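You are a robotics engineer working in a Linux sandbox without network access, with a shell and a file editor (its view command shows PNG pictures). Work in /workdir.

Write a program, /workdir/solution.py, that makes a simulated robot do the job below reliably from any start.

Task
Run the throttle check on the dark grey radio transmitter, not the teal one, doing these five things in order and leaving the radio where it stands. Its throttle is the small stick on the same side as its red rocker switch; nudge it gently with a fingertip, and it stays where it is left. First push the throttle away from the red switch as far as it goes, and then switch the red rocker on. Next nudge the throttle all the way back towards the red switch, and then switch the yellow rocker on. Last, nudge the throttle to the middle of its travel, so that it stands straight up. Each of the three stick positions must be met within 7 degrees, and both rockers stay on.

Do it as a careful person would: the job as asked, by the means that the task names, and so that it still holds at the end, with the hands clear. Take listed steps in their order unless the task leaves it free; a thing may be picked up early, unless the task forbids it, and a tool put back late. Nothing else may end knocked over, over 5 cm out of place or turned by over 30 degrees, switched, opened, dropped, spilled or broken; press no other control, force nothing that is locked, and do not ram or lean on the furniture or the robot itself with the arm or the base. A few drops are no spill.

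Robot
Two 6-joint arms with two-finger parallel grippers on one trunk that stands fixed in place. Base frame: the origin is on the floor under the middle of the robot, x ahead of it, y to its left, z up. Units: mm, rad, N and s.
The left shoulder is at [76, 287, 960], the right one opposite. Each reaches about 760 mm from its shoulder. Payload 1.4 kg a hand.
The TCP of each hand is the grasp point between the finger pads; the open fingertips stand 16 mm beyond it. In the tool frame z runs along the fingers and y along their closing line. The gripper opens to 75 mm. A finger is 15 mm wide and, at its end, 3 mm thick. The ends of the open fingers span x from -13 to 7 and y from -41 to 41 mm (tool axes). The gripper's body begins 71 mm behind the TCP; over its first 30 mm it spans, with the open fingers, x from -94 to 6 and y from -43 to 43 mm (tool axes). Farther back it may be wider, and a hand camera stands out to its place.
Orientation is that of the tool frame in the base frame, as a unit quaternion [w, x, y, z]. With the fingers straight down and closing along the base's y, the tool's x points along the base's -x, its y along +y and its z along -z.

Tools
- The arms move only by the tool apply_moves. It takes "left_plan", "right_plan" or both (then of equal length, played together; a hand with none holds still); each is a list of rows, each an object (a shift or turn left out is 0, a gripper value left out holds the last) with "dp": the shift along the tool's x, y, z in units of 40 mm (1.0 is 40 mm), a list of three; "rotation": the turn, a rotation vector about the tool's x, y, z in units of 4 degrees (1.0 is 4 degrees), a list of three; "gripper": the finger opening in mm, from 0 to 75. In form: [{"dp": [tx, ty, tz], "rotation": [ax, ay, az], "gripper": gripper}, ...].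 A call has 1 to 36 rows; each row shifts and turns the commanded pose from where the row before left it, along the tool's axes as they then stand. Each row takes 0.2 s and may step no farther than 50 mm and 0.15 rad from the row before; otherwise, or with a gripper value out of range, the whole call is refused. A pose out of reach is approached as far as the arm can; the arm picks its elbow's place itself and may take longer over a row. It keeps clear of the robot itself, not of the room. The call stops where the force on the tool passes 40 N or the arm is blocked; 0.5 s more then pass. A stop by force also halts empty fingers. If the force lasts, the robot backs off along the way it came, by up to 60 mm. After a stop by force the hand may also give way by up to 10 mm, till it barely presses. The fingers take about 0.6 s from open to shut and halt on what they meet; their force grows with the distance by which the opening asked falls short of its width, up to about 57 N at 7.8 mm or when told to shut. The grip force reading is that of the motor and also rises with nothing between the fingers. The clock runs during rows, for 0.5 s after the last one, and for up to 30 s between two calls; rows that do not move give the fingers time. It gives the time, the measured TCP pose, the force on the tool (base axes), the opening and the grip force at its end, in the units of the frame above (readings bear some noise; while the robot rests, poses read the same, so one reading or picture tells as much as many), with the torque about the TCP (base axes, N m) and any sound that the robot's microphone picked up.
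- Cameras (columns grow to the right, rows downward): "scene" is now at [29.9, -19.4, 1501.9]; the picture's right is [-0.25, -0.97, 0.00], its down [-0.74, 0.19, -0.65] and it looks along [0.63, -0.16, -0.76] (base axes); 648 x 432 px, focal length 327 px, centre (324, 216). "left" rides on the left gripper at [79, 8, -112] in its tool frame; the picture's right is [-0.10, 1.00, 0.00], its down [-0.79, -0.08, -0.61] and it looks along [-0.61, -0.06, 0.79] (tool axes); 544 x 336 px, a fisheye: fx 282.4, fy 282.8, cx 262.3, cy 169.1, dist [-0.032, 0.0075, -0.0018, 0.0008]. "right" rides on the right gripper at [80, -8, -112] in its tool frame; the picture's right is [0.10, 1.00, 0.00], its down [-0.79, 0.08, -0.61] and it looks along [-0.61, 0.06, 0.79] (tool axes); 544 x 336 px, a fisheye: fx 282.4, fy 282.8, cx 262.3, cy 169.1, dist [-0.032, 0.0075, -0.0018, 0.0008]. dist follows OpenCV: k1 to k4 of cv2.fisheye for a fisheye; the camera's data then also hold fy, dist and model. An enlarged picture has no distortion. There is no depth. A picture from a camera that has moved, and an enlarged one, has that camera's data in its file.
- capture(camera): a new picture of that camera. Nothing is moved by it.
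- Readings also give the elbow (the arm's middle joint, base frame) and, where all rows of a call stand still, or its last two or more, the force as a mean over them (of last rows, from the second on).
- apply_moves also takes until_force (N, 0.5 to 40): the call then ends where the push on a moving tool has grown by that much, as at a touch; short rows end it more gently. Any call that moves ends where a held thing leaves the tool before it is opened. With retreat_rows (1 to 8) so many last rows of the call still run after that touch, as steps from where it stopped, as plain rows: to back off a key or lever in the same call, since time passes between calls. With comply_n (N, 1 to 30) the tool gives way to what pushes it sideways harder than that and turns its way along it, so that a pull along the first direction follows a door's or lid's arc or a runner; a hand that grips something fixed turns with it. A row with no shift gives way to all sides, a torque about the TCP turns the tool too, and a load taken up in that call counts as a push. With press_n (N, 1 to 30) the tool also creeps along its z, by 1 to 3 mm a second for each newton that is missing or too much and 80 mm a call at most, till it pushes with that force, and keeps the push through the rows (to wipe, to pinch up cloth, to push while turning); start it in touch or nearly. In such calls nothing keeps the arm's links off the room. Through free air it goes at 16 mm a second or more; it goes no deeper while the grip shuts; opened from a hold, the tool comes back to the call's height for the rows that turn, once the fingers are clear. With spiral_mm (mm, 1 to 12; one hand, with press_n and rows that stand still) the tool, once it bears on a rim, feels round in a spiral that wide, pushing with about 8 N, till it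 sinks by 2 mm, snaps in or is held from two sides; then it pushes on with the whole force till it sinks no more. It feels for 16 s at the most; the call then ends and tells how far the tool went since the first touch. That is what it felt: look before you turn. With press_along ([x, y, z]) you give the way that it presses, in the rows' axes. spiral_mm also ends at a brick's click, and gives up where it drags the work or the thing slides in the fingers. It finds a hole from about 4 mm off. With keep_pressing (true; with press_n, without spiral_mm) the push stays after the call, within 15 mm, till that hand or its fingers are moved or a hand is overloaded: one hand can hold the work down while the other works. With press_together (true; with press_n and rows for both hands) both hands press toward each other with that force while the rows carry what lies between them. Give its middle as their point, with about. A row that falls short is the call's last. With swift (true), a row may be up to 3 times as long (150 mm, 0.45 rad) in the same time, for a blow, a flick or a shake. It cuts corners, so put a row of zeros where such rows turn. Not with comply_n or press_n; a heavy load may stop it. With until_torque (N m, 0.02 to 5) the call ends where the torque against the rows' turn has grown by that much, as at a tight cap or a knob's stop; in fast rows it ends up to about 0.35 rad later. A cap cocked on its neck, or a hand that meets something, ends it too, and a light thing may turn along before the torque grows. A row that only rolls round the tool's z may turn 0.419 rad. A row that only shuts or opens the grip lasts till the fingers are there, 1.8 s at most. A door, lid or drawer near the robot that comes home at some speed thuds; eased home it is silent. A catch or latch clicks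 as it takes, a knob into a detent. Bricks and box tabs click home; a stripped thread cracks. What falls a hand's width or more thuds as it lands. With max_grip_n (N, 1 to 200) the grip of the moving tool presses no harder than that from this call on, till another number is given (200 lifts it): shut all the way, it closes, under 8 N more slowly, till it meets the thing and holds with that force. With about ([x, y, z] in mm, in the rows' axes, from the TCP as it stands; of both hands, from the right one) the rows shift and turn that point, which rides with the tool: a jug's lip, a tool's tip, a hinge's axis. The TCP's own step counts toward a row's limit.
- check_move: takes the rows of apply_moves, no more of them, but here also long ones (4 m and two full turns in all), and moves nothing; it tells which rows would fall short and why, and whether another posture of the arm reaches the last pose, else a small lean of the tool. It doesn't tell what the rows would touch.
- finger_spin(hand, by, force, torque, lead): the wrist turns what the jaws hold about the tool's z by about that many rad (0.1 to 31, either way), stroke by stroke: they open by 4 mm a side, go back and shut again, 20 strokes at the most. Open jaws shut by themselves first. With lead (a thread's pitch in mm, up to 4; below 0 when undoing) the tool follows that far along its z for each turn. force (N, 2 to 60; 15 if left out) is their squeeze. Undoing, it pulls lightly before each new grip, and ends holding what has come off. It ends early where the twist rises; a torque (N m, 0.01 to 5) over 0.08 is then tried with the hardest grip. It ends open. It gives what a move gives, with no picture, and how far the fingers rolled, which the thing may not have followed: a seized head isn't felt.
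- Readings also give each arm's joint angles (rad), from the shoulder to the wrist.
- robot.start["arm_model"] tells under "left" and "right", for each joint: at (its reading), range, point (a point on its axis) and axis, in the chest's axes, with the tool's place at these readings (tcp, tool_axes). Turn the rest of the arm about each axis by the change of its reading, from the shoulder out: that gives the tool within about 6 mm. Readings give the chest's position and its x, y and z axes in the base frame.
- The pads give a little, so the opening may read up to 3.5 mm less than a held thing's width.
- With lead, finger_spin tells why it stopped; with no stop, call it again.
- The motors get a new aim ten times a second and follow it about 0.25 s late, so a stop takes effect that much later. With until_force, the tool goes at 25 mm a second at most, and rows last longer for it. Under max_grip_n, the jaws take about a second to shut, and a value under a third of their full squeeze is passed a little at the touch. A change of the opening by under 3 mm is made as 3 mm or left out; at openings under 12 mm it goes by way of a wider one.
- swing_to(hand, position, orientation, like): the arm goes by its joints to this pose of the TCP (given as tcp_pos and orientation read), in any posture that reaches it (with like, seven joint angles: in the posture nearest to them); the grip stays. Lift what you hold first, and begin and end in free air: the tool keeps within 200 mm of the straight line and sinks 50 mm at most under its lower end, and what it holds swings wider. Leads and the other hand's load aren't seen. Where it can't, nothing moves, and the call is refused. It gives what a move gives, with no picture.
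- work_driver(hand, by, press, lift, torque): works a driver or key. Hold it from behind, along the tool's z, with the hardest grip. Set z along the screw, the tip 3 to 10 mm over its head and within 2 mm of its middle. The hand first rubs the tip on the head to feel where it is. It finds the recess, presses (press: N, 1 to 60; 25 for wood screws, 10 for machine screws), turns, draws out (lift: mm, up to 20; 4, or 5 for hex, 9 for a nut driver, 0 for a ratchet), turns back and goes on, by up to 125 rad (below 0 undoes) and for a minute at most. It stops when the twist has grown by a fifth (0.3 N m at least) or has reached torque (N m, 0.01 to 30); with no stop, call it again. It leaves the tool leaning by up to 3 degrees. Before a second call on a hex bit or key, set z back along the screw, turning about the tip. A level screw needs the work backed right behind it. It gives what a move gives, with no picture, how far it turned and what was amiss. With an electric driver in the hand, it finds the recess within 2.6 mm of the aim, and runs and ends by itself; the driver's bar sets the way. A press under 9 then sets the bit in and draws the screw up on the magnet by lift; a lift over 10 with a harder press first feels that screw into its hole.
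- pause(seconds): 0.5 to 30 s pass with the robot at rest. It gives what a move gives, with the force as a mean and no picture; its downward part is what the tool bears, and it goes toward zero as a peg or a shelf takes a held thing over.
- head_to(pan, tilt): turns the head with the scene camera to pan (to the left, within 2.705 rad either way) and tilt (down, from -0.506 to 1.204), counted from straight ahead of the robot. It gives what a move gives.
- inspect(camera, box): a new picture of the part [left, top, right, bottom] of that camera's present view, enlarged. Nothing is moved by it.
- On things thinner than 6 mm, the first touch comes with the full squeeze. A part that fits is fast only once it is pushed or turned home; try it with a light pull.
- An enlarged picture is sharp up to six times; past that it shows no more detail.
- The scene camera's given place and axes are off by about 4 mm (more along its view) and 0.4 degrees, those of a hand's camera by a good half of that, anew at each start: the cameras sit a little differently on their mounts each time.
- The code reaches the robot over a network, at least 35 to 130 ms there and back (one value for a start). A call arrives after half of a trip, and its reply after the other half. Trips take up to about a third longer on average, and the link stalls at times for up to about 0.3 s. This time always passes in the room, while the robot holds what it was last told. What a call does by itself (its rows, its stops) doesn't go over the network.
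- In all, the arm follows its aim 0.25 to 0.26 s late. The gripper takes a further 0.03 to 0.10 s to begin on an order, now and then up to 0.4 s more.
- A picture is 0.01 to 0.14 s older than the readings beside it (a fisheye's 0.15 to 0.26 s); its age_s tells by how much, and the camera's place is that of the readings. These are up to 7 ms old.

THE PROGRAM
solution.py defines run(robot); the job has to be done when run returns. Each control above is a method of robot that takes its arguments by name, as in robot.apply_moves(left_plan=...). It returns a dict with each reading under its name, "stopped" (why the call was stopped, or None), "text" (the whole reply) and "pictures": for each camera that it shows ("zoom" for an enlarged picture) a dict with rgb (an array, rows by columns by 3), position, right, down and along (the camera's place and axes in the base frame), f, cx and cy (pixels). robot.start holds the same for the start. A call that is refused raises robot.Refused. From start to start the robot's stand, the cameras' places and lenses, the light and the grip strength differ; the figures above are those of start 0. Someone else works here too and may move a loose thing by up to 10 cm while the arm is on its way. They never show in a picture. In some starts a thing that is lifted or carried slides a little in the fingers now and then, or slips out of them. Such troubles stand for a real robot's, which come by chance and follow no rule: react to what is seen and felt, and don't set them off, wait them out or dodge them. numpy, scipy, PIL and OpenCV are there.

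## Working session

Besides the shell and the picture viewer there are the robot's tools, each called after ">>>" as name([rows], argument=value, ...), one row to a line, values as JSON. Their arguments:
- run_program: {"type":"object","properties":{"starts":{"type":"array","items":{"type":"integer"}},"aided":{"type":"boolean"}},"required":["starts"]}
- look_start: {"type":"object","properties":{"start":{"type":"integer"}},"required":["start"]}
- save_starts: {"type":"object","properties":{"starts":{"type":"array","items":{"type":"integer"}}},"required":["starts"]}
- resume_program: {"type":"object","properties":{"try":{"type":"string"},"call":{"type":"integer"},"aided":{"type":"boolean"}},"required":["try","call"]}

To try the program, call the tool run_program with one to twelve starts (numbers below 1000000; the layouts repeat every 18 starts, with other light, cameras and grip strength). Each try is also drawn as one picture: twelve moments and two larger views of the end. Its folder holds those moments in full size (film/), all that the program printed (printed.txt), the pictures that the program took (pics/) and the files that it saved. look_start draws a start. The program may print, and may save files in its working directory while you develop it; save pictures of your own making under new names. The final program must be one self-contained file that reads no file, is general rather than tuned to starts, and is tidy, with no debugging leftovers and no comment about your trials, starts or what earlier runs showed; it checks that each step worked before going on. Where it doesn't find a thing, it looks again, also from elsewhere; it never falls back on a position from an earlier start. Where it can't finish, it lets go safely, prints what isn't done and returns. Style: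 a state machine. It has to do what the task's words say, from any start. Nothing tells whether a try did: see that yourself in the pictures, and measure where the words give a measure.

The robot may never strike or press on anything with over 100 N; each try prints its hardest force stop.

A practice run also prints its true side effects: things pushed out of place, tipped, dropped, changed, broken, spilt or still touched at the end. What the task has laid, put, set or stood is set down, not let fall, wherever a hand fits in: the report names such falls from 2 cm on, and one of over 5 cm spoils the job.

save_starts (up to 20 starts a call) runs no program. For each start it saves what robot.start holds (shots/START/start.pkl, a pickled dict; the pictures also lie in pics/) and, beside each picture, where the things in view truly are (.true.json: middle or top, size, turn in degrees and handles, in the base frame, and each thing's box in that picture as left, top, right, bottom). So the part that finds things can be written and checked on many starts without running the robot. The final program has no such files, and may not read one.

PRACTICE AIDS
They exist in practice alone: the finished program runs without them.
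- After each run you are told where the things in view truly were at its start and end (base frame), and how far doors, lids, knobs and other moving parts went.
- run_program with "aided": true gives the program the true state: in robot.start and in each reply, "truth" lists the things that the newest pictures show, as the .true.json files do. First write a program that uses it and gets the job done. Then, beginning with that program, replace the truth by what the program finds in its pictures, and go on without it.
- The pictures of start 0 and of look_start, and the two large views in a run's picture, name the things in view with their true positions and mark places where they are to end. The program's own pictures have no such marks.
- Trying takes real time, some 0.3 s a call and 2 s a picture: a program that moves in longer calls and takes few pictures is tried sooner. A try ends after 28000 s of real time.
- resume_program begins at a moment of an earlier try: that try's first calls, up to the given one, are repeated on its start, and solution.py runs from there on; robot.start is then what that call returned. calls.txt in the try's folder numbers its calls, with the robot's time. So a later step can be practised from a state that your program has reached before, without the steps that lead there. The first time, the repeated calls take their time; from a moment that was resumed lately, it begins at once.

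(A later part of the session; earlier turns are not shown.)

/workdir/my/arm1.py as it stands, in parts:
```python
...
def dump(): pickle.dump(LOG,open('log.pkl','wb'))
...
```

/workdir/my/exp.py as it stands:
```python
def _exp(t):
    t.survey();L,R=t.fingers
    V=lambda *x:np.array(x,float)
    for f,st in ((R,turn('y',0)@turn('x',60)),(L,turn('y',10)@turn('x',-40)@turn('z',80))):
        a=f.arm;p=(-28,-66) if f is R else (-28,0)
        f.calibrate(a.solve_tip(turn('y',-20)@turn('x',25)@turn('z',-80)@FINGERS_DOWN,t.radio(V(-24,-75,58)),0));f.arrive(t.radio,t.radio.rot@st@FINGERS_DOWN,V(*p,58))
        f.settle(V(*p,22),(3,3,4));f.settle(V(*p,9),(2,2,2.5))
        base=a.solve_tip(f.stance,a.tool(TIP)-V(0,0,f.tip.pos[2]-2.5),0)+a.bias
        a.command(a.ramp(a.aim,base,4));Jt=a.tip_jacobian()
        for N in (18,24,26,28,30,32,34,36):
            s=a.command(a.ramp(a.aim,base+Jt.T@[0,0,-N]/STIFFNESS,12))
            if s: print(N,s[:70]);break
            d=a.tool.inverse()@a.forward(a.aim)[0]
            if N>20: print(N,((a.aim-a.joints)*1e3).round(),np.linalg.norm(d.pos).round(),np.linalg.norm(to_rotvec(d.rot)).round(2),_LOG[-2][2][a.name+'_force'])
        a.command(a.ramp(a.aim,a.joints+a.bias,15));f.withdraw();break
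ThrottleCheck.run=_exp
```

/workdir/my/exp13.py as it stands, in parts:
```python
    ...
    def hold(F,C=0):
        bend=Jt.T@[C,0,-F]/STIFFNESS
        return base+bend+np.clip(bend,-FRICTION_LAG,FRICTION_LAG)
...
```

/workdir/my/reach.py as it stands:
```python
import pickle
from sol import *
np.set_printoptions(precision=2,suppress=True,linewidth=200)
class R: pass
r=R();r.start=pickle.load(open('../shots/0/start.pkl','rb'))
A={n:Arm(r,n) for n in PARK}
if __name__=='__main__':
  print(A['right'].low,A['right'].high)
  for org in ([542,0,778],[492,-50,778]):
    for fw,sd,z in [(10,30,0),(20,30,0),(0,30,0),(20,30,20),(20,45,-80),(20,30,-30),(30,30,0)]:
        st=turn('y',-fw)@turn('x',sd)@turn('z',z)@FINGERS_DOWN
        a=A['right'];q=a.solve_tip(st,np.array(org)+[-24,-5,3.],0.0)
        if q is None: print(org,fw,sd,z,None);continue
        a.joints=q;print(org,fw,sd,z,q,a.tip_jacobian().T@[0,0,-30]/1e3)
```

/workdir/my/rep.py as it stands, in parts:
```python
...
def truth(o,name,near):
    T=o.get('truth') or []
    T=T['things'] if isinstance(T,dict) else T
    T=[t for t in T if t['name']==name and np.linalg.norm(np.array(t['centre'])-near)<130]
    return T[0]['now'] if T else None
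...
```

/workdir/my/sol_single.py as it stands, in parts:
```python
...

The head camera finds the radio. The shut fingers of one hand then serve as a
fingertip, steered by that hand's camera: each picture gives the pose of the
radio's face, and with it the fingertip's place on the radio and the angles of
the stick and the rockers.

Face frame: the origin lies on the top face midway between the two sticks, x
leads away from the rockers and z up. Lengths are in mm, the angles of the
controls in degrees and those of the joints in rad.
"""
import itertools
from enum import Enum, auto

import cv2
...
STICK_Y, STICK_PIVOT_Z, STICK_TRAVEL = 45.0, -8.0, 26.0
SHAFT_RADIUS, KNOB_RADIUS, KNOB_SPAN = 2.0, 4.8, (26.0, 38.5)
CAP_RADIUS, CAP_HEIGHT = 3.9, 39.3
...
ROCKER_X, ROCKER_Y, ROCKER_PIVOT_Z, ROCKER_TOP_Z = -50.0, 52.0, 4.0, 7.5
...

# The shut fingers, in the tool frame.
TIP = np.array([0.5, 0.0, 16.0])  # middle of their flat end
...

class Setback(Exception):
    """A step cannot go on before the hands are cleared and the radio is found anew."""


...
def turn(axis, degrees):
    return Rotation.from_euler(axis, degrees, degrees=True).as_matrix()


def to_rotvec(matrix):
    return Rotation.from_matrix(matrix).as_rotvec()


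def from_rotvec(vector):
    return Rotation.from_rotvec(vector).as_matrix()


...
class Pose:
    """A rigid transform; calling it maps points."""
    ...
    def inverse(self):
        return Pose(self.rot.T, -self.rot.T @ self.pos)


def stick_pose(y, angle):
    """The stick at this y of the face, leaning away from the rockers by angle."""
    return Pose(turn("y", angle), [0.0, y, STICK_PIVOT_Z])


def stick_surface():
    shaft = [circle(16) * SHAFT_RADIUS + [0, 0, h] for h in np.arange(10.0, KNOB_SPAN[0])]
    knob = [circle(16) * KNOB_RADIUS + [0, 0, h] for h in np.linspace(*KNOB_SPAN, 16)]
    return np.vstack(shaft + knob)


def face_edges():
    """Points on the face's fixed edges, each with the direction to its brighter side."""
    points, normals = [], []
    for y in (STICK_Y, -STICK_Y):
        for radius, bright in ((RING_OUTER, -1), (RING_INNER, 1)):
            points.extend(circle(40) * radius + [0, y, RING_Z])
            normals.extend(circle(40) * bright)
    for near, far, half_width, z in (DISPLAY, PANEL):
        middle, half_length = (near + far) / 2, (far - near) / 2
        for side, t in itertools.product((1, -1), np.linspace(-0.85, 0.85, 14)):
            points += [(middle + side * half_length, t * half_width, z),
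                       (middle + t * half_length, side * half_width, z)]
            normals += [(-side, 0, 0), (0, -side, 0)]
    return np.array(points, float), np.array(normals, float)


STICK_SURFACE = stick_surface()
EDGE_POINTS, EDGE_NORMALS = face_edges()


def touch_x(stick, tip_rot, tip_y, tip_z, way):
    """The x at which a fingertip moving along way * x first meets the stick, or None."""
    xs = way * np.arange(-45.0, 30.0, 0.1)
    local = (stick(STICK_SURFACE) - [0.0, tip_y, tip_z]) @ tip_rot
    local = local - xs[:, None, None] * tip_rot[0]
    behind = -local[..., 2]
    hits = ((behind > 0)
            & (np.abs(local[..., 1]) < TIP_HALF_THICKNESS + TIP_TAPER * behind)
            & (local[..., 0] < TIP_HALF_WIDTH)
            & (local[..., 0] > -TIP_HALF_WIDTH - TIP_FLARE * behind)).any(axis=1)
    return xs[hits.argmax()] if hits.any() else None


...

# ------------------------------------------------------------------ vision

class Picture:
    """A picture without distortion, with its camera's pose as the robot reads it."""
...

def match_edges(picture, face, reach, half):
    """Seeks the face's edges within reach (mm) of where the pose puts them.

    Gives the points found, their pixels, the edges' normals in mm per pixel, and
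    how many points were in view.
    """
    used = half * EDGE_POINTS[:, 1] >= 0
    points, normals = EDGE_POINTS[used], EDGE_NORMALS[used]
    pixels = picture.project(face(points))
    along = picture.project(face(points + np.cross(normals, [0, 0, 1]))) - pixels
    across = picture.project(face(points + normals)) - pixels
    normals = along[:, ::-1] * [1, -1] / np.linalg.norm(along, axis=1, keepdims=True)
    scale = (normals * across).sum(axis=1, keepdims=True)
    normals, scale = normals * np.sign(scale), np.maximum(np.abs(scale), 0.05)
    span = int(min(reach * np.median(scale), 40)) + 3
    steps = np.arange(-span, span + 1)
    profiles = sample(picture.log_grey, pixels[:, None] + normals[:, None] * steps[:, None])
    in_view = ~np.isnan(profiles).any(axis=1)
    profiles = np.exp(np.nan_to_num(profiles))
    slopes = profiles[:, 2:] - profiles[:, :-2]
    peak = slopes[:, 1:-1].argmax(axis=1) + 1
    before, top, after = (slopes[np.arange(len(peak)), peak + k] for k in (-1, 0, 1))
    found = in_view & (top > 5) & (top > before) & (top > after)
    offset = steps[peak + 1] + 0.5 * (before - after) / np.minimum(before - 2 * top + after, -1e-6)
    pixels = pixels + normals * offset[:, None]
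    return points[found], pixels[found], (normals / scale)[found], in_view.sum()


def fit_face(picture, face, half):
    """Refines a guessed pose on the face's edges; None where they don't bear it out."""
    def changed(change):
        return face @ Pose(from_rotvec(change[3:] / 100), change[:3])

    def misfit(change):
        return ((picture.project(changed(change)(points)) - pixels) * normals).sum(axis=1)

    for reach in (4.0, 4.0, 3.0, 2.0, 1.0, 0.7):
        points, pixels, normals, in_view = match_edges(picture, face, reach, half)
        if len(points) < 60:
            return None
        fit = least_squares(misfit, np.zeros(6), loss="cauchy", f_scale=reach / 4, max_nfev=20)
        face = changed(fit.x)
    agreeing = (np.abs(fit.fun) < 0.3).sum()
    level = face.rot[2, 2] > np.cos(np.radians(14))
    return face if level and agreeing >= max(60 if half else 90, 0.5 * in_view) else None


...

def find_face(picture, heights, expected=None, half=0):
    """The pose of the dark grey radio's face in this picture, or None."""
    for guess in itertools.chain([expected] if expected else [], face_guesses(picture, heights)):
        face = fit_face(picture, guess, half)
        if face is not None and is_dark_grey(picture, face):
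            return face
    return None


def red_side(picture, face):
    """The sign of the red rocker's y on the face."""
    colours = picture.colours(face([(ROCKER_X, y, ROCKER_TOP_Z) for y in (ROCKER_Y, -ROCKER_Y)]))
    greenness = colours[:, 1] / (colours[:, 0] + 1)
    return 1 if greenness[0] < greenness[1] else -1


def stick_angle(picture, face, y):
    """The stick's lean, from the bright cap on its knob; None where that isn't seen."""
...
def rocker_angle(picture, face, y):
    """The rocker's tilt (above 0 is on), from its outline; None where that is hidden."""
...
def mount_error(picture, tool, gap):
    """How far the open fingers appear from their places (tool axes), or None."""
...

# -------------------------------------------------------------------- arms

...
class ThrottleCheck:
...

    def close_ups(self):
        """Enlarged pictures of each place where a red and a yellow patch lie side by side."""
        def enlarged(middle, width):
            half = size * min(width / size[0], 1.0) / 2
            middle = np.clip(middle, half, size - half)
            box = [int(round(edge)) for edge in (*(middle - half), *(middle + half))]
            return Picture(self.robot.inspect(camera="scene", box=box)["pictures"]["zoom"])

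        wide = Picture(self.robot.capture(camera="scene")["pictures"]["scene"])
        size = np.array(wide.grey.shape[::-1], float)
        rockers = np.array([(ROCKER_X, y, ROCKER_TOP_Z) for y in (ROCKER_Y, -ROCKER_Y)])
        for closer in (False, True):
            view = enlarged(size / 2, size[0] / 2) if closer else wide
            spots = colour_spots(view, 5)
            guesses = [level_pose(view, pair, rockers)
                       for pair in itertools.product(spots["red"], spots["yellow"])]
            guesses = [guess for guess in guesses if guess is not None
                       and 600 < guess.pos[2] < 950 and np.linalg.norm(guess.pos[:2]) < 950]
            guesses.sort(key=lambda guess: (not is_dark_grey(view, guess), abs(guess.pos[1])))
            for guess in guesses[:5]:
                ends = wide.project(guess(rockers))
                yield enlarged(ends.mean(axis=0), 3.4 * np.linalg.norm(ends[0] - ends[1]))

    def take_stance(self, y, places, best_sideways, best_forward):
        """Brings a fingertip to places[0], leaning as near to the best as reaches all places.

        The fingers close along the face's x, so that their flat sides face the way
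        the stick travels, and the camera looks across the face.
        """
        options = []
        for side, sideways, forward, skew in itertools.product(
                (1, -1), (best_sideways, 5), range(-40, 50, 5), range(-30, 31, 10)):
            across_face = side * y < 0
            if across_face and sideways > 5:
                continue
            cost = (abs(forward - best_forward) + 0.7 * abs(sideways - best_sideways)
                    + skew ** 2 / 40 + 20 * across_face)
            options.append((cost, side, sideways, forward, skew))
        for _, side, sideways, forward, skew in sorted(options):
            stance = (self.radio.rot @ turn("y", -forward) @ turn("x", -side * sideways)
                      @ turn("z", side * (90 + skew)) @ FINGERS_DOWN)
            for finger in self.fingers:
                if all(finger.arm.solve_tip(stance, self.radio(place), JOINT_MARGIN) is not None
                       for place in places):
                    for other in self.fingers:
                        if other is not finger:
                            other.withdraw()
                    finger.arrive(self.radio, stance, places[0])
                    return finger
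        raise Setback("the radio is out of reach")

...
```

```bash
cd /workdir/my && python3 - <<'E'
s=open('sol_single.py').read()
head=s[:s.index('# -------------------------------------------------------------------- arms')]
head=head.replace('''The head camera finds the radio. The shut fingers of one hand then serve as a
fingertip, steered by that hand's camera: each picture gives the pose of the
radio's face, and with it the fingertip's place on the radio and the angles of
the stick and the rockers.
''','''The head camera finds the radio. Each hand is then steered by its own camera:
a picture gives the pose of the radio's face, and with it the fingers' place on
the radio and the angles of the stick and the rockers. Shut fingers serve as a
fingertip. The radio slides more easily than its throttle moves, so the other
hand steadies it while the throttle is nudged.
''').replace('''leads away from the rockers and z up. Lengths are in mm, the angles of the
controls in degrees and those of the joints in rad.''','''leads away from the rockers and z up. Lengths are in mm, forces in N, the angles
of the joints in rad and all others in degrees.''')
head=head.replace('import itertools\n','import itertools\nfrom collections import namedtuple\n')
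a=head.index('# The shut fingers, in the tool frame.');b=head.index('class Setback')
head=head[:a]+'''# The fingers, in the tool frame.
TIP = np.array([0.5, 0.0, 16.0])  # midway between their ends
TIP_CORNER = np.array([6.0, 0.0, 16.0])  # the corner that the hand camera sees
TIP_HALF_WIDTH = 5.5
CORNER_OUTSET = 1.6  # from a finger's pad to its corner

# The arms.
JOINTS = [0, 1, 3, 4, 5, 6]  # the readings that belong to real joints
FINE_JOINTS = [1, 4, 5]  # shoulder lift, wrist swing and wrist roll
FRICTION_LAG = np.array([3.5, 13.5, 8.0, 5.5, 5.0, 4.0]) * 1e-3
STIFFNESS = np.array([80.0, 80.0, 80.0, 10.0, 10.0, 10.0]) * 1e3  # N mm / rad
MAX_JOINT_LEAD, MAX_TOOL_LEAD = 0.43, 0.68  # an arm whose aim leads by more counts as blocked
JOINT_MARGIN = np.array([0.05, 0.05, 0.3, 0.02, 0.05, 0.02])
FINGERS_DOWN = np.diag([-1.0, 1.0, -1.0])
PARK = {"left": (260.0, 300.0, 1016.0), "right": (260.0, -300.0, 1016.0)}

# Looking.
HEAD_VIEWS = [(0.0, 0.98), (0.45, 0.9), (-0.45, 0.9), (0.0, 0.7)]
HAND_BOX = [110, 10, 414, 314]
HOVER_Z = 62.0

# Working. A lean is how far the fingers point forward, how far the hand tilts
# towards its own side and how far its closing line is skewed from the face's x.
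Hold = namedtuple("Hold", "lean opening y wall_x down_share")
HOLDS = {1: Hold((-7, 31, -2), 67, 55.0, 39.5, 0.35),  # by the way that the stick goes
         -1: Hold((16, 16, -14), 59, 32.0, -84.0, 0.5)}
PUSH_LEAN, PULL_LEAN, PRESS_LEAN = (56, 8, -15), (8, 38, -8), (5, 0, -20)
CALIBRATION_LEAN = (15, 25, -10)
MAX_NUDGE_FORCE = 30.0
PRESS_LEVER = 8.0
PRESS_FORCES = (8.0, 15.0, 23.0, 30.0)
STICK_TOLERANCE = 3.5
MAX_SETBACKS = 8


'''+head[b:]
a=head.index('def stick_surface');b=head.index('def face_edges');head=head[:a]+head[b:]
head=head.replace('STICK_SURFACE = stick_surface()\n','')
a=head.index('def touch_x');b=head.index('# ------------------------------------------------------------------ vision');head=head[:a]+head[b:]
head=head.replace('SHAFT_RADIUS, KNOB_RADIUS, KNOB_SPAN = 2.0, 4.8, (26.0, 38.5)','KNOB_RADIUS, KNOB_HEIGHT = 4.8, 38.5')
head=head.replace(', half):','):').replace(', half)',')').replace(', half=0)',')')
head=head.replace('''    used = half * EDGE_POINTS[:, 1] >= 0
    points, normals = EDGE_POINTS[used], EDGE_NORMALS[used]
''','''    points, normals = EDGE_POINTS, EDGE_NORMALS
''').replace('max(60 if half else 90, 0.5 * in_view)','max(55, 0.28 * in_view)')
open('a.py','w').write(head)
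E
cat > b.py <<'E'
# -------------------------------------------------------------------- arms

class Arm:
    """One arm, commanded joint by joint so that each joint's give and friction are allowed for."""

    def __init__(self, robot, name):
        self.robot, self.name, self.partner = robot, name, None
        model = robot.start["arm_model"][name]
        chest = Pose(np.transpose(robot.start["chest axes"]), robot.start["chest position"])
        self.zero = np.array(model["at"])[JOINTS]
        self.low, self.high = np.array(model["range"])[JOINTS].T
        self.points = chest(np.array(model["point"])[JOINTS])
        self.axes = np.array(model["axis"])[JOINTS] @ chest.rot.T
        tool_rot = from_rotvec(to_rotvec(np.transpose(model["tool_axes"])))
        self.tool_at_zero = chest @ Pose(tool_rot, model["tcp"])
        self.parked = self.solve(Pose(FINGERS_DOWN, PARK[name]), self.zero)
        self.read(robot.start)
        self.aim = self.joints.copy()
        self.bias = np.zeros(6)

    def forward(self, joints):
        """The tool's pose and the Jacobian at these joint angles."""
        chain, points, axes = Pose(np.eye(3), np.zeros(3)), [], []
        turns = from_rotvec(self.axes * (joints - self.zero)[:, None])
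        for point, axis, rot in zip(self.points, self.axes, turns):
            points.append(chain(point))
            axes.append(chain.rot @ axis)
            chain = chain @ Pose(rot, point - rot @ point)
        tool = chain @ self.tool_at_zero
        return tool, np.hstack([np.cross(axes, tool.pos - np.array(points)), axes]).T

    def solve(self, goal, joints):
        """The joint angles near the given ones that put the tool at goal, or None."""
        weights = np.array([1.0, 1.0, 1.0, 200.0, 200.0, 200.0])
        for _ in range(25):
            tool, jacobian = self.forward(joints)
            error = np.append(goal.pos - tool.pos, to_rotvec(goal.rot @ tool.rot.T)) * weights
            if np.linalg.norm(error) < 0.01:
                return joints
            jacobian = jacobian * weights[:, None]
            step = np.linalg.solve(jacobian.T @ jacobian + 25 * np.eye(6), jacobian.T @ error)
            joints = joints + step / max(1.0, np.abs(step).max() / 0.5)
        return None

    def within_limits(self, joints):
        return np.all((self.low + JOINT_MARGIN < joints) & (joints < self.high - JOINT_MARGIN))

    def reach(self, rot, tip):
        """The joint angles that put the fingertip there, turned as near to rot as they can."""
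        for forward in (0, 2, 4, 7, 10, 15, 20):
            tilted = turn("y", -forward) @ rot
            joints = self.solve(Pose(tilted, tip - tilted @ TIP), self.parked)
            if joints is not None:
                joints[5] = np.clip(joints[5], self.low[5] + 0.05, self.high[5] - 0.05)
                if self.within_limits(joints):
                    return joints
        raise Setback(f"the {self.name} arm does not reach far enough")

    def fine_goal(self, offset):
        """Joint angles for a small, exact shift of the fingertip: mostly by the wrist."""
        tool, jacobian = self.forward(self.joints)
        jacobian = jacobian[:3] + np.cross(jacobian[3:].T, tool.rot @ TIP).T
        goal = self.joints.copy()
        if offset[2]:
            goal[FINE_JOINTS] += np.linalg.lstsq(jacobian[:, FINE_JOINTS], offset, rcond=None)[0]
        else:
            wrist = FINE_JOINTS[1:]
            goal[wrist] += np.linalg.lstsq(jacobian[:2, wrist], offset[:2], rcond=None)[0]
        return goal

    def bearing(self, joints, loads):
        """The aim under which the arm, held at these joint angles, exerts some forces.

        Each load is a force and its place relative to the fingertip, in base axes.
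        """
        tool, jacobian = self.forward(joints)
        wrench = sum(np.append(force, np.cross(tool.rot @ TIP + place, force))
                     for force, place in loads)
        return joints + self.bias + jacobian.T @ wrench / STIFFNESS

    def bears(self, aim):
        """Whether the arm can be given this aim while something holds it where it is."""
        lead = to_rotvec(self.tool.rot.T @ self.forward(aim)[0].rot)
        return (self.within_limits(aim) and np.linalg.norm(lead) < MAX_TOOL_LEAD
                and np.abs(aim - self.joints).max() < MAX_JOINT_LEAD)

    def read(self, reply):
        w, x, y, z = reply[self.name + "_orientation"]
        self.tool = Pose(Rotation.from_quat([x, y, z, w]).as_matrix(), reply[self.name + "_tcp_pos"])
        self.gap = reply[self.name + "_finger_gap"]
        rounded = np.array(reply[self.name + "_joint angles"])[JOINTS]
        exact = self.solve(self.tool, rounded)
        self.joints = rounded if exact is None else exact

    def steps(self, aims):
        poses = [self.forward(aim)[0] for aim in aims]
        return [before.inverse() @ after for before, after in zip(poses, poses[1:])]

    def ramp(self, start, end, row_mm):
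        """Joint aims from start to end, in rows of at most about row_mm."""
        steps = self.steps(np.linspace(start, end, 9))
        size = max(max(np.linalg.norm(step.pos) / row_mm, np.linalg.norm(to_rotvec(step.rot)) / 0.11)
                   for step in steps)
        return list(np.linspace(start, end, int(size * len(steps)) + 2)[1:])

    def rows(self, aims):
        """A row for each joint aim, and one in which the arm settles."""
        return [{"dp": (step.pos / 40).tolist(),
                 "rotation": (np.degrees(to_rotvec(step.rot)) / 4).tolist()}
                for step in self.steps([self.aim, *aims, aims[-1]])]

    def command(self, aims, gripper=None, partner_aims=None):
        """Plays these joint aims, and along with them as many of the other arm."""
        paths = {self: aims} if partner_aims is None else {self: aims, self.partner: partner_aims}
        plans = {arm: arm.rows(path) for arm, path in paths.items()}
        if gripper is not None:
            plans[self][0]["gripper"] = gripper
        for first in range(0, len(plans[self]), 36):
            reply = self.robot.apply_moves(**{arm.name + "_plan": rows[first:first + 36]
                                              for arm, rows in plans.items()})
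            for arm in (self, self.partner):
                arm.read(reply)
                if reply["stopped"]:
                    arm.aim, arm.bias = arm.joints.copy(), np.zeros(6)
            if reply["stopped"]:
                raise Setback(reply["stopped"])
        for arm, path in paths.items():
            arm.aim = path[-1]

    def move(self, goal, row_mm):
        """Goes to these joint angles; each joint that moves first takes up its friction lag."""
        moving = np.abs(goal - self.joints) > 7e-4
        lead = self.bias + np.sign(goal - self.joints) * FRICTION_LAG
        taut = np.where(moving, self.joints + lead, self.aim)
        end = np.where(moving, goal + lead, self.aim)
        self.command(self.ramp(self.aim, taut, 20) + self.ramp(taut, end, row_mm))
        miss = np.where(moving, goal - self.joints, 0.0)
        self.bias += miss - 0.8 * np.clip(miss, -0.012, 0.012)

    def move_with_partner(self, aim, partner_aim, row_mm):
        """Changes the aims of both arms in step."""
        ends = {self: aim, self.partner: partner_aim}
        count = max(len(arm.ramp(arm.aim, end, row_mm)) for arm, end in ends.items())
        own, other = (np.linspace(arm.aim, end, count + 1)[1:] for arm, end in ends.items())
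        self.command(own, partner_aims=other)

    def touch(self, offset):
        """Eases the fingertip along a small offset (base axes) till it rests on something."""
        travel = self.fine_goal(offset) - self.joints
        aim = self.joints + travel + self.bias + np.sign(travel) * FRICTION_LAG
        self.command(self.ramp(self.aim, aim, 4))

    def grip(self, opening):
        if abs(self.gap - opening) > 2:
            self.command([self.aim] * 4, gripper=opening)


class Hand:
    """A hand that is steered over the radio's face by its own camera."""

    def __init__(self, robot, name):
        self.robot, self.arm = robot, Arm(robot, name)
        self.side = np.sign(PARK[name][1])
        self.tip_in_camera = None
        self.at_work = False
        self.radio = None  # the face as the head camera found it
        self.picture = self.face = None  # the last picture and the face as it appears there
        self.stance = None  # the rotation that the hand is to have in the face frame
        self.tip = None  # the pose that the fingertip is seen to have there

    def leaning(self, forward, outward, skew):
        """The hand's rotation in the face frame; its camera looks across the face."""
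        return (turn("y", -forward) @ turn("x", -self.side * outward)
                @ turn("z", self.side * (90 + skew)) @ FINGERS_DOWN)

    def snap(self):
        return Picture(self.robot.inspect(camera=self.arm.name, box=HAND_BOX)["pictures"]["zoom"])

    def calibrate(self, radio):
        """On the way to the radio, finds where the fingertip lies before the camera."""
        self.arm.grip(75)
        goal = self.arm.reach(radio.rot @ self.leaning(*CALIBRATION_LEAN),
                              radio([0.0, 60.0 * self.side, HOVER_Z]))
        start, errors = self.arm.joints, []
        for share in (0.6, 0.7, 0.8, 0.9, 0.5, 0.4, 0.3, 0.2, 0.1):
            self.arm.move(start + share * (goal - start), 35)
            picture, tool = self.snap(), self.arm.tool
            error = mount_error(picture, tool, self.arm.gap)
            if error is None:
                continue
            alike = [other for other in errors if np.linalg.norm(other - error) < 1.5]
            if alike:
                tip = Pose(np.eye(3), TIP + np.mean([error, *alike], axis=0))
                self.tip_in_camera = picture.pose.inverse() @ tool @ tip
                return
            errors.append(error)
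        raise Setback(f"the {self.arm.name} fingertips are not clearly seen")

    def behind(self, place, height):
        """The point at this height from which the fingers point at a place."""
        return place + self.stance[:, 2] * (height - place[2]) / self.stance[2, 2]

    def arrive(self, radio, stance, place, opening):
        """Brings the fingers through free air till they point at a place from well above."""
        self.radio, self.stance = radio, stance
        goal = self.arm.reach(radio.rot @ stance, radio(self.behind(place, HOVER_Z)))
        self.arm.grip(opening)
        self.at_work, self.face = True, None
        self.arm.move(goal, 25)
        self.look()

    def look(self):
        """Finds the face, and the fingertip on it, in a new picture."""
        height = self.radio.pos[2]
        for _ in range(2):
            picture = self.snap()
            face = find_face(picture, (height - 60, height + 60), self.face)
            if face is not None:
                break
        else:
            raise Setback(f"the {self.arm.name} camera does not see the radio")
        tip = face.inverse() @ picture.pose @ self.tip_in_camera
        before, leeway = (self.face, 14.0) if self.face else (self.radio, 35.0)
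        jump = np.linalg.norm(face(tip.pos) - before(tip.pos))
        twist = np.degrees(to_rotvec(face.rot @ self.radio.rot.T)[2])
        if jump > leeway or abs(twist) > 12:
            raise Setback("the radio has moved")
        self.picture, self.face, self.tip = picture, face, tip

    def sweep(self, place, row_mm):
        """Carries the fingertip to a place on the face with the whole arm, and looks."""
        tip = self.arm.tool(TIP) + self.radio.rot @ (place - self.tip.pos)
        self.arm.move(self.arm.reach(self.face.rot @ self.stance, tip), row_mm)
        self.look()

    def step(self, offset):
        """Shifts the fingertip by offset (face axes), by the wrist if it is small, and looks."""
        goal = self.arm.fine_goal(self.radio.rot @ offset)
        strayed = to_rotvec(self.arm.forward(goal)[0].rot.T @ self.face.rot @ self.stance)
        if np.linalg.norm(strayed) < 0.05 and self.arm.within_limits(goal):
            self.arm.move(goal, 2.0)
            self.look()
        else:
            self.sweep(self.tip.pos + offset, 5)

    def settle(self, place, tolerance):
        """Steers the fingertip till it is seen within tolerance (x, y, z) of place()."""
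        for _ in range(12):
            error = place() - self.tip.pos
            if np.all(np.abs(error) <= tolerance):
                return
            if np.abs(error).max() > 7:
                self.sweep(place(), 6)
            else:
                self.step(error)
        raise Setback(f"the {self.arm.name} fingertip does not settle in its place")

    def lift(self):
        """Draws the fingers back from the radio, along their length."""
        tip = self.radio.inverse()(self.arm.tool(TIP))
        if self.at_work and tip[2] < HOVER_Z:
            self.arm.move(self.arm.reach(self.arm.tool.rot, self.radio(self.behind(tip, HOVER_Z + 10))), 12)

    def withdraw(self):
        """Takes the hand off the radio and parks it out of the head camera's way."""
        self.lift()
        self.at_work = False
        if np.abs(self.arm.joints - self.arm.parked).max() > 0.05:
            self.arm.move(self.arm.parked, 35)


# ---------------------------------------------------- nudging the throttle

class Brace:
    """The steadying hand: one finger rests on the face, the other against the radio's wall."""

    def __init__(self, hand, y, way):
        self.hand, self.y, self.way, self.hold = hand, y, way, HOLDS[way]
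        self.rest = self.wall_place = self.top_place = self.origin = None

    def half_span(self, rot):
        """From midway between the fingers to the one at the wall."""
        return rot[:, 1] * np.sign(rot[0, 1]) * self.way * self.hold.opening / 2

    def place(self, rot, wall_gap, height):
        """Where the hand has to be for its fingers to keep these gaps from wall and face."""
        span, corner = self.half_span(rot), TIP_HALF_WIDTH * np.abs(rot[:, 0])
        return np.array([self.hold.wall_x + self.way * (wall_gap + corner[0]) - span[0],
                         np.sign(self.y) * self.hold.y,
                         height + corner[2] + span[2]])

    def put_on(self, radio):
        hand = self.hand
        stance = hand.leaning(*self.hold.lean)
        beside = self.place(stance, 3.0, 0.0)
        hand.arrive(radio, stance, beside, self.hold.opening)
        hand.settle(lambda: hand.behind(beside, 42.0), (3.0, 4.0, 5.0))
        hand.settle(lambda: hand.behind(beside, 18.0), (1.5, 3.0, 4.0))
        hand.settle(lambda: self.place(hand.tip.rot, 3.0, 3.0), (2.0, 2.5, 2.0))
        hand.arm.touch(radio.rot @ (self.place(hand.tip.rot, -0.5, -0.5) - hand.tip.pos))
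        hand.look()
        span = self.half_span(hand.tip.rot)
        if np.abs(self.place(hand.tip.rot, 0.0, 0.0) - hand.tip.pos)[[0, 2]].max() > 3 or span[2] > -2.5:
            raise Setback("the steadying fingers are not in their place")
        self.wall_place = radio.rot @ [span[0], self.y - hand.tip.pos[1], span[2]]
        self.top_place = radio.rot @ -span
        self.rest, self.origin = hand.arm.joints, hand.arm.tool(TIP)

    def aim(self, force):
        """The aim that holds the radio down and stands up to a push on the stick."""
        against = self.hand.radio.rot @ [-self.way * force, 0.0, 0.0]
        down = np.array([0.0, 0.0, -5.0 - self.hold.down_share * force])
        return self.hand.arm.bearing(self.rest, [(0.9 * against, self.wall_place),
                                                 (down, self.top_place)])

    def drift(self):
        return np.linalg.norm((self.hand.arm.tool(TIP) - self.origin)[:2])

    def let_go(self):
        arm = self.hand.arm
        arm.command(arm.ramp(arm.aim, arm.joints + arm.bias, 8))
        self.hand.withdraw()


class Fingertip:
    """The nudging hand: it pushes the knob with the fingers' end and draws it with their back."""

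    def __init__(self, hand, y, way):
        self.hand, self.y, self.way = hand, y, way
        self.touch = None  # the tool's pose at the first touch, and the stick's angle then

    def pose(self, angle):
        """The fingertip's pose on the face as it touches the stick at this angle."""
        if self.way > 0:
            rot = self.hand.leaning(*PUSH_LEAN)
            on_knob, on_finger = [-KNOB_RADIUS, 0.0, KNOB_HEIGHT - 4.5], [0.0, 2.2, 0.0]
        else:
            rot = turn("y", 0.23 * angle) @ self.hand.leaning(*PULL_LEAN)
            on_knob, on_finger = [KNOB_RADIUS, 0.0, KNOB_HEIGHT], [-1.0, -3.5, -8.0]
        on_finger = np.multiply(on_finger, [1, -self.hand.side, 1])
        return Pose(rot, stick_pose(self.y, angle)(on_knob) - rot @ on_finger)

    def direction(self, angle):
        """The way to push: level where the knob cannot slip from under the fingertip."""
        dip = np.clip(angle + 12.0, -5.0, 24.0) if self.way > 0 else 0.0
        return np.array([self.way * np.cos(np.radians(dip)), 0.0, -np.sin(np.radians(dip))])

    def hover(self, radio, angle):
        pose = self.pose(angle)
        self.hand.arrive(radio, pose.rot, pose.pos - [7.0 * self.way, 0, 0], 0)

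    def put_on(self, angle):
        hand, pose = self.hand, self.pose(angle)
        hand.stance = pose.rot
        back = np.array([-self.way, 0.0, 0.0])
        hand.settle(lambda: hand.behind(pose.pos + 7 * back, 42.0), (3.0, 3.0, 4.0))
        hand.settle(lambda: pose.pos + 7 * back, (3.0, 3.0, 3.0))
        hand.settle(lambda: pose.pos + 2 * back, (1.5, 1.5, 1.2))
        hand.arm.touch(hand.radio.rot @ (pose.pos - 1.5 * back - hand.tip.pos))
        self.touch = hand.arm.tool, angle

    def is_on_knob(self, angle):
        _, aside, up = self.hand.tip.pos - self.pose(angle).pos
        return abs(aside) < 4.0 and -5.0 < up < 3.0

    def aim(self, angle, force):
        """The aim that keeps the fingertip at the knob and pushes it with this force."""
        hand, (tool, first_angle) = self.hand, self.touch
        first, now, to_base = self.pose(first_angle), self.pose(angle), hand.radio.rot
        joints = hand.arm.reach(to_base @ now.rot @ first.rot.T @ to_base.T @ tool.rot,
                                tool(TIP) + to_base @ (now.pos - first.pos))
        knob = stick_pose(self.y, angle)([-self.way * KNOB_RADIUS, 0.0, KNOB_HEIGHT - 2.0])
        return hand.arm.bearing(joints, [(to_base @ self.direction(angle) * force,
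                                          to_base @ (knob - now.pos))])

    def let_go(self):
        arm = self.hand.arm
        back = self.hand.radio.rot @ [-6.0 * self.way, 0.0, 0.0]
        arm.move(arm.reach(arm.tool.rot, arm.tool(TIP) + back), 3)
        self.hand.lift()


class Nudge:
    """One stroke of the throttle: the push grows little by little till the stick follows."""

    def __init__(self, near, far, y, way):
        self.watcher, self.y, self.way = near, y, way
        self.brace = Brace(near if way > 0 else far, y, way)
        self.fingertip = Fingertip(far if way > 0 else near, y, way)

    def read_stick(self):
        for _ in range(3):
            self.watcher.look()
            angle = stick_angle(self.watcher.picture, self.watcher.face, self.y)
            if angle is not None:
                return angle
        raise Setback("the throttle cannot be made out")

    def bear(self, angle, force):
        """Both hands take up the force, or as much of it as they can; gives how much that is."""
        pusher, holder = self.fingertip.hand.arm, self.brace.hand.arm
        while force > 0 and not pusher.bears(self.fingertip.aim(angle, force)):
            force -= 0.25
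        held = force * abs(self.fingertip.direction(angle)[0])
        while held > 0 and not holder.bears(self.brace.aim(held)):
            held -= 0.25
        pusher.move_with_partner(self.fingertip.aim(angle, force), self.brace.aim(held), 6)
        return force

    def stroke(self, angle, goal):
        force = 0.0
        for _ in range(60):
            left = self.way * (goal - angle)
            if left < 1.2:
                break
            force = self.bear(angle, min(force + np.clip(0.13 * left, 0.5, 1.5), MAX_NUDGE_FORCE))
            before, angle = angle, self.read_stick()
            force = max(0.0, force - 0.15 * self.way * (angle - before))
            if self.fingertip.hand is not self.watcher:
                self.fingertip.hand.look()
            if not self.fingertip.is_on_knob(angle) or self.brace.drift() > 22:
                break
        return angle

    def run(self, radio, angle, goal):
        """Gives the angle at which the stick is left."""
        self.brace.put_on(radio)
        self.fingertip.hover(radio, angle)
        angle = self.read_stick()
        self.fingertip.put_on(angle)
        try:
            angle = self.stroke(angle, goal)
        finally:
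            self.bear(angle, 0.0)
        self.fingertip.let_go()
        angle = self.read_stick()
        self.fingertip.hand.withdraw()
        self.brace.let_go()
        return angle


# ----------------------------------------------------------- state machine

class State(Enum):
    SURVEY = auto()
    CALIBRATE = auto()
    THROTTLE_AWAY = auto()
    RED_ON = auto()
    THROTTLE_BACK = auto()
    YELLOW_ON = auto()
    THROTTLE_MIDDLE = auto()
    FINAL_CHECK = auto()
    GIVE_UP = auto()
    END = auto()


STEPS = {State.THROTTLE_AWAY: "throttle pushed away from the red switch",
         State.RED_ON: "red rocker switched on",
         State.THROTTLE_BACK: "throttle nudged back towards the red switch",
         State.YELLOW_ON: "yellow rocker switched on",
         State.THROTTLE_MIDDLE: "throttle nudged to the middle",
         State.FINAL_CHECK: "last look with the hands clear"}


class ThrottleCheck:
    def __init__(self, robot):
        self.robot = robot
        left, right = Hand(robot, "left"), Hand(robot, "right")
        left.arm.partner, right.arm.partner = right.arm, left.arm
        self.hands = {1: left, -1: right}
        self.radio = self.side = self.overview = None
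        self.to_do = list(STEPS)
        self.setbacks = 0

    def run(self):
        handlers = {State.SURVEY: self.survey,
                    State.CALIBRATE: self.calibrate,
                    State.THROTTLE_AWAY: lambda: self.set_throttle(STICK_TRAVEL),
                    State.RED_ON: lambda: self.switch_on(self.side),
                    State.THROTTLE_BACK: lambda: self.set_throttle(-STICK_TRAVEL),
                    State.YELLOW_ON: lambda: self.switch_on(-self.side),
                    State.THROTTLE_MIDDLE: lambda: self.set_throttle(0.0),
                    State.FINAL_CHECK: self.final_check,
                    State.GIVE_UP: self.give_up}
        state = State.SURVEY
        while state is not State.END:
            try:
                state = handlers[state]()
            except (Setback, self.robot.Refused) as trouble:
                print(f"{state.name}: {trouble}")
                self.setbacks += 1
                state = State.SURVEY if self.setbacks <= MAX_SETBACKS else State.GIVE_UP

    def step_done(self, angle):
        print(f"done: {STEPS[self.to_do.pop(0)]} ({angle:+.1f} degrees)")
        return State.SURVEY if self.to_do else State.END

    def survey(self):
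        """Parks both hands and finds the dark grey radio with the head camera."""
        for hand in self.hands.values():
            hand.withdraw()
        for pan, tilt in HEAD_VIEWS:
            self.robot.head_to(pan=pan, tilt=tilt)
            for picture in self.close_ups():
                face = find_face(picture, (500, 1000))
                if face is not None:
                    heading = np.degrees(np.arctan2(face.rot[1, 0], face.rot[0, 0]))
                    self.radio = Pose(turn("z", heading), face.pos)
                    self.side, self.overview = red_side(picture, face), (picture, face)
                    return State.CALIBRATE
        raise Setback("the dark grey radio is not in sight")

@@CLOSE@@
    def calibrate(self):
        for hand in self.hands.values():
            if hand.tip_in_camera is None:
                hand.calibrate(self.radio)
                hand.withdraw()
        return self.to_do[0]

    def set_throttle(self, goal):
        y = self.side * STICK_Y
        angle = stick_angle(*self.overview, y)
        if angle is None:
            raise Setback("the throttle cannot be made out")
        nudge = Nudge(self.hands[self.side], self.hands[-self.side], y, 1 if goal > angle else -1)
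        angle = nudge.run(self.radio, angle, goal)
        if abs(angle - goal) > STICK_TOLERANCE:
            raise Setback(f"the throttle stands at {angle:.0f} degrees instead of {goal:.0f}")
        return self.step_done(angle)

    def switch_on(self, side):
        """Presses the rocker's marked end, harder each time, till it is seen to be on."""
        hand, y = self.hands[side], side * ROCKER_Y
        above = np.array([ROCKER_X - PRESS_LEVER, y, ROCKER_TOP_Z + 4.0])
        hand.arrive(self.radio, hand.leaning(*PRESS_LEAN), above + [0, 15 * side, 0], 0)
        angle = self.read_rocker(hand, y)
        for force in PRESS_FORCES:
            if angle < 2:
                hand.settle(lambda: above + [0, 0, 8], (3.0, 3.0, 4.0))
                hand.settle(lambda: above, (0.8, 1.5, 1.8))
                self.press(hand.arm, hand.tip.pos[2] - ROCKER_TOP_Z, force)
                hand.lift()
                hand.look()
                angle = self.read_rocker(hand, y)
        if angle < 2:
            raise Setback("the rocker is still off")
        return self.step_done(angle)

    @staticmethod
    def press(arm, gap, force):
        """Lowers the fingertip by gap, bears down with about this force and lets up again."""
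        arm.touch(np.array([0.0, 0.0, -gap]))
        rest = arm.aim
        aim = arm.bearing(arm.joints, [(np.array([0.0, 0.0, -force]), np.zeros(3))])
        arm.command(list(itertools.takewhile(arm.bears, arm.ramp(rest, aim, 8))))
        arm.command(arm.ramp(arm.aim, rest, 12))

    @staticmethod
    def read_rocker(hand, y):
        """Reads a rocker's tilt from above, from elsewhere if the fingers hide it."""
        for dx, dy in ((0, 15), (-20, 30), (20, 30), (0, 45)):
            place = np.array([ROCKER_X - PRESS_LEVER + dx, y + hand.side * dy, HOVER_Z])
            if np.abs(place - hand.tip.pos).max() > 10:
                hand.sweep(place, 12)
            angle = rocker_angle(hand.picture, hand.face, y)
            if angle is not None:
                return angle
        raise Setback("the rocker cannot be made out")

    def final_check(self):
        """With the hands parked, makes sure that the throttle still stands upright."""
        angle = stick_angle(*self.overview, self.side * STICK_Y)
        if angle is None or abs(angle) > STICK_TOLERANCE + 1.5:
            self.to_do.insert(0, State.THROTTLE_MIDDLE)
            raise Setback("the throttle is not seen upright")
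        return self.step_done(angle)

    def give_up(self):
        for hand in self.hands.values():
            try:
                hand.withdraw()
            except (Setback, self.robot.Refused) as trouble:
                print(f"the {hand.arm.name} hand is not parked: {trouble}")
        print("not done: " + "; ".join(STEPS[state] for state in self.to_do))
        return State.END


def run(robot):
    ThrottleCheck(robot).run()
E
python3 - <<'E'
s=open('/workdir/my/sol_single.py').read()
c=s[s.index('    def close_ups'):s.index('    def take_stance')]
b=open('/workdir/my/b.py').read().replace('@@CLOSE@@\n',c)
open('/workdir/my/sol.py','w').write(open('/workdir/my/a.py').read()+b)
E
rm a.py b.py; sed -i 's/from sol import/from sol_single import/' reach.py; grep -n "FINE_JOINTS" sol.py sol_single.py | head -4; python3 -c "
from reach import *
a=A['left'];print(a.axes,a.points)"
```

```text
sol.py:41:FINE_JOINTS = [1, 4, 5]  # shoulder lift, wrist swing and wrist roll
sol.py:413:            goal[FINE_JOINTS] += np.linalg.lstsq(jacobian[:, FINE_JOINTS], offset, rcond=None)[0]
sol.py:415:            wrist = FINE_JOINTS[1:]
sol_single.py:40:FINE_JOINTS = [1, 4, 5]  # shoulder lift, wrist swing and wrist roll
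[[ 0.    0.   -1.  ]
 [ 0.63  0.78  0.  ]
 [ 0.63  0.78  0.  ]
 [ 0.63  0.78  0.  ]
 [ 0.78 -0.63  0.01]
 [ 0.    0.01  1.  ]] [[  59.9  300.   919. ]
 [  75.4  287.4  959.9]
 [ 100.3  267.2 1221.9]
 [ 294.4  109.7 1256.2]
 [ 325.3   84.6 1182.4]
 [ 294.6  109.1 1146.9]]
```

```bash
cd /workdir/my && cat > ed.py <<'E'
class Ed:
    def __init__(s,f='/workdir/my/sol.py'): s.f=f;s.t=open(f).read()
    def r(s,a,b):
        assert s.t.count(a)==1,(s.t.count(a),a);s.t=s.t.replace(a,b)
    def cut(s,a,b,new):
        assert s.t.count(a)==1,(s.t.count(a),a);i=s.t.index(a);j=s.t.index(b,i+1);s.t=s.t[:i]+new+s.t[j:]
    def w(s): compile(s.t,'sol','exec');open(s.f,'w').write(s.t)
E
python3 - <<'E'
from ed import Ed
e=Ed()
e.r('FINE_JOINTS = [1, 4, 5]  # shoulder lift, wrist swing and wrist roll','FINE_JOINTS = [5], [4, 5], [1, 4, 5]  # wrist roll, wrist swing and shoulder lift')
e.cut('    def fine_goal','    def bearing','''    def fine_goals(self, offset, tolerance):
        """Joint angles that shift the fingertip by about offset with few joints, the fewest first."""
        tool, jacobian = self.forward(self.joints)
        jacobian = jacobian[:3] + np.cross(jacobian[3:].T, tool.rot @ TIP).T
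        jacobian, offset = jacobian / np.reshape(tolerance, (3, 1)), offset / tolerance
        for used in FINE_JOINTS:
            change = np.zeros(6)
            change[used] = np.linalg.lstsq(jacobian[:, used], offset, rcond=None)[0]
            if np.abs(jacobian @ change - offset).max() < 0.7:
                yield self.joints + change

''')
e.cut('    def touch(self, offset)','    def grip','''    def ease(self, goal):
        """Goes slowly towards these joint angles, where something may hold the arm back."""
        aim = goal + self.bias + np.sign(goal - self.joints) * FRICTION_LAG
        self.command(self.ramp(self.aim, aim, 4))

''')
e.cut('    def sweep(self','    def lift','''    def goal(self, place, tolerance):
        """Joint angles for a place on the face; the fewer joints move, the better it is met."""
        offset, rot = self.radio.rot @ (place - self.tip.pos), self.face.rot @ self.stance
        for joints in self.arm.fine_goals(offset, tolerance):
            strayed = np.linalg.norm(to_rotvec(self.arm.forward(joints)[0].rot.T @ rot))
            if np.abs(offset).max() < 7 and strayed < self.leeway and self.arm.within_limits(joints):
                return joints
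        return self.arm.reach(rot, self.arm.tool(TIP) + offset)

    def settle(self, place, tolerance):
        """Steers the fingertip till it is seen within tolerance (x, y, z) of a place."""
        for _ in range(12):
            error = np.abs(place - self.tip.pos)
            if np.all(error <= tolerance):
                return
            self.arm.move(self.goal(place, tolerance), np.clip(error.max() / 4, 2.0, 10.0))
            self.look()
        raise Setback(f"the {self.arm.name} fingertip does not settle in its place")

    def touch(self, place):
        """Eases the fingertip towards a place till it rests lightly on what is there."""
        self.arm.ease(self.goal(place, (0.7, 1.5, 0.7)))
        self.look()

''')
e.r('''        self.stance = None  # the rotation that the hand is to have in the face frame
''','''        self.stance = None  # the rotation that the hand is to have in the face frame
        self.leeway = None  # how far it may stray from that, in rad
''')
e.r('def arrive(self, radio, stance, place, opening):','def arrive(self, radio, stance, place, opening=0, leeway=0.12):')
e.r('self.radio, self.stance = radio, stance','self.radio, self.stance, self.leeway = radio, stance, leeway')
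e.r('before, leeway = (self.face','before, allowed = (self.face');e.r('jump > leeway','jump > allowed')
e.t=e.t.replace('settle(lambda: ','settle(')
e.r('self.hold.opening)\n        hand.settle','self.hold.opening, leeway=0.045)\n        hand.settle')
e.r('''        hand.arm.touch(radio.rot @ (self.place(hand.tip.rot, -0.5, -0.5) - hand.tip.pos))
        hand.look()
''','''        hand.touch(self.place(hand.tip.rot, -0.5, -0.5))
''')
e.r('hand.arm.touch(hand.radio.rot @ (pose.pos - 1.5 * back - hand.tip.pos))','hand.touch(pose.pos - 1.5 * back)')
e.r('0, 0], 0)','0, 0])');e.r('15 * side, 0], 0)','15 * side, 0])')
e.r('''                self.press(hand.arm, hand.tip.pos[2] - ROCKER_TOP_Z, force)
''','''                hand.touch(above - [0, 0, 4])
                hand.arm.press(force)
''')
e.cut('    @staticmethod\n    def press','    @staticmethod\n    def read_rocker','')
e.r('    def grip(self, opening)','''    def press(self, force):
        """Bears down with about this force on what the fingertip touches, and lets up again."""
        rest = self.aim
        full = self.bearing(self.joints, [(np.array([0.0, 0.0, -force]), np.zeros(3))])
        self.command([rest, *itertools.takewhile(self.bears, self.ramp(rest, full, 8))])
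        self.command(self.ramp(self.aim, rest, 12))

    def grip(self, opening)''')
e.r('''            if np.abs(place - hand.tip.pos).max() > 10:
                hand.sweep(place, 12)
''','''            hand.settle(place, (10.0, 10.0, 15.0))
''')
e.w()
E
cat > dev.py <<'E'


# ---- practice wrapper
import pickle as _pk, sys as _sys
_LOG=[]
class _Rec:
    def __init__(s,r): s._r=r;s.start=r.start;s.Refused=r.Refused
    def __getattr__(s,n):
        def f(**k):
            o=getattr(s._r,n)(**k);_LOG.append((n,k,o));return o
        return f
_look=Hand.look
def _l(s):
    _look(s);_LOG.append(('look',s.arm.name,dict(face=(s.face.rot,s.face.pos),tip=(s.tip.rot,s.tip.pos),stance=s.stance,place=_sys._getframe(1).f_locals.get('place'),who=_sys._getframe(1).f_code.co_name)))
Hand.look=_l
_bear=Nudge.bear
def _b(s,angle,force):
    f=_bear(s,angle,force);_LOG.append(('bear',s.way,dict(angle=angle,asked=force,force=f,drift=s.brace.drift(),off=s.fingertip.hand.tip.pos-s.fingertip.pose(angle).pos)));return f
Nudge.bear=_b
_init=Setback.__init__
def _i(s,m): _init(s,m);_LOG.append(('setback',m,{}))
Setback.__init__=_i
def run(robot):
    try: ThrottleCheck(_Rec(robot)).run()
    finally: _pk.dump(_LOG,open('log.pkl','wb'))
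E
cat > tr.py <<'E'
import sys,pickle,glob
from rep import *
np.set_printoptions(precision=1,suppress=True,linewidth=200)
S=lambda v,p=1:' '.join('%.*f'%(p,x) for x in v)
L=pickle.load(open(glob.glob('/workdir/runs/%s/log.pkl'%sys.argv[1])[0],'rb'));a,b=int(sys.argv[2]),int(sys.argv[3]);only=sys.argv[4:] 
for i,(n,k,o) in enumerate(L):
    if n=='inspect': pic=o
    if n=='apply_moves': mv=o
    if not a<=i<=b: continue
    if n=='setback': print(i,'SETBACK',k[:150])
    if n=='bear': print(i,'bear %.1f F%.1f/%.1f dr%.0f off %s'%(o['angle'],o['force'],o['asked'],o['drift'],S(o['off'])))
    if n=='look' and (not only or o['who'] in only):
        T=[t for t in pic.get('truth') or [] if t['name']=='radio transmitter' and abs(t['centre'][1]-o['face'][1][1])<130]
        e='' if o['place'] is None else 'e '+S(o['tip'][1]-o['place'])
        print(i,k[0],o['who'][:4],S(o['tip'][1],0),e,'r%.0f'%np.degrees(np.linalg.norm(to_rotvec(o['tip'][0]@o['stance'].T))),f(truth(pic,'radio throttle stick',o['face'][1])),*[S([*t['centre'][:2],t['yaw'],t['tilt']],0) for t in T[:1]])
E
echo "MAX_SETBACKS=0" > exp.py; cat sol.py dev.py exp.py > ../solution.py
```

```text
(no output)
```

>>> run_program(starts=[0], aided=true)

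```text
start 0: the program crashed; ended at 0 s after 0 calls; force stops 0; side effects: none; picture: runs/017_start0/film.png
truly, at the start (base frame, mm): radio throttle stick middle [535.0, 45.0, 800.0], turned to -13.0 degrees (shut -26.0, open 26.0); radio power switch middle [492.0, 52.0, 783.0], turned to -7.0 degrees (shut -7.0, open 7.0); radio arm switch middle [492.0, -52.0, 783.0], turned to -7.0 degrees (shut -7.0, open 7.0); radio power switch middle [492.0, -248.0, 783.0], turned to -7.0 degrees (shut -7.0, open 7.0); radio roll stick middle [542.0, -45.0, 801.0], turned to 0.0 degrees (shut -26.0, open 26.0); radio throttle stick middle [529.0, -255.0, 797.0], turned to -26.0 degrees (shut -26.0, open 26.0); battery pack middle [470.0, 200.0, 759.0], turned 0.0 degrees; radio transmitter middle [533.0, 0.0, 759.0], turned -90.0 degrees; radio arm switch middle [492.0, -352.0, 783.0], turned to -7.0 degrees (shut -7.0, open 7.0); radio transmitter middle [533.0, -300.0, 759.0], turned -90.0 degrees; radio roll stick middle [542.0, -345.0, 801.0], turned to 0.0 degrees (shut -26.0, open 26.0); sign stand middle [473.0, 400.0, 781.0], turned -90.0 degrees; battery pack middle [610.0, 200.0, 762.0], turned -6.0 degrees
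truly, at the end (base frame, mm): radio throttle stick middle [535.0, 45.0, 800.0], turned to -13.0 degrees (shut -26.0, open 26.0); radio power switch middle [492.0, 52.0, 783.0], turned to -7.0 degrees (shut -7.0, open 7.0); radio arm switch middle [492.0, -52.0, 783.0], turned to -7.0 degrees (shut -7.0, open 7.0); radio power switch middle [492.0, -248.0, 783.0], turned to -7.0 degrees (shut -7.0, open 7.0); radio roll stick middle [542.0, -45.0, 801.0], turned to 0.0 degrees (shut -26.0, open 26.0); radio throttle stick middle [529.0, -255.0, 797.0], turned to -26.0 degrees (shut -26.0, open 26.0); battery pack middle [470.0, 200.0, 759.0], turned 0.0 degrees; radio transmitter middle [533.0, 0.0, 759.0], turned -90.0 degrees; radio arm switch middle [492.0, -352.0, 783.0], turned to -7.0 degrees (shut -7.0, open 7.0); radio transmitter middle [533.0, -300.0, 759.0], turned -90.0 degrees; radio roll stick middle [542.0, -345.0, 801.0], turned to 0.0 degrees (shut -26.0, open 26.0); sign stand middle [473.0, 400.0, 781.0], turned -90.0 degrees; battery pack middle [610.0, 200.0, 762.0], turned -6.0 degrees
truly, parts that move: radio throttle stick turns from -26 (shut) to 26 (open) degrees: -13 at the start, -13 to -13 on the way, -13 at the end; radio power switch turns from -7 (shut) to 7 (open) degrees: -7 at the start, -7 to -7 on the way, -7 at the end; radio arm switch turns from -7 (shut) to 7 (open) degrees: -7 at the start, -7 to -7 on the way, -7 at the end; radio power switch turns from -7 (shut) to 7 (open) degrees: -7 at the start, -7 to -7 on the way, -7 at the end; radio roll stick turns from -26 (shut) to 26 (open) degrees: 0 at the start, 0 to 0 on the way, 0 at the end; radio throttle stick turns from -26 (shut) to 26 (open) degrees: -26 at the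 start, -26 to -26 on the way, -26 at the end; radio arm switch turns from -7 (shut) to 7 (open) degrees: -7 at the start, -7 to -7 on the way, -7 at the end; radio roll stick turns from -26 (shut) to 26 (open) degrees: 0 at the start, 0 to 0 on the way, 0 at the end
Traceback (most recent call last):
  File "solution.py", line 976, in run
    try: ThrottleCheck(_Rec(robot)).run()
         ~~~~~~~~~~~~~~~~~~~~~~~~~~~~~~^^
  File "solution.py", line 837, in run
    state = handlers[state]()
  File "solution.py", line 850, in survey
    hand.withdraw()
    ~~~~~~~~~~~~~^^
  File "solution.py", line 616, in withdraw
    self.lift()
    ~~~~~~~~~^^
  File "solution.py", line 610, in lift
    tip = self.radio.inverse()(self.arm.tool(TIP))
          ^^^^^^^^^^^^^^^^^^
AttributeError: 'NoneType' object has no attribute 'inverse'
```

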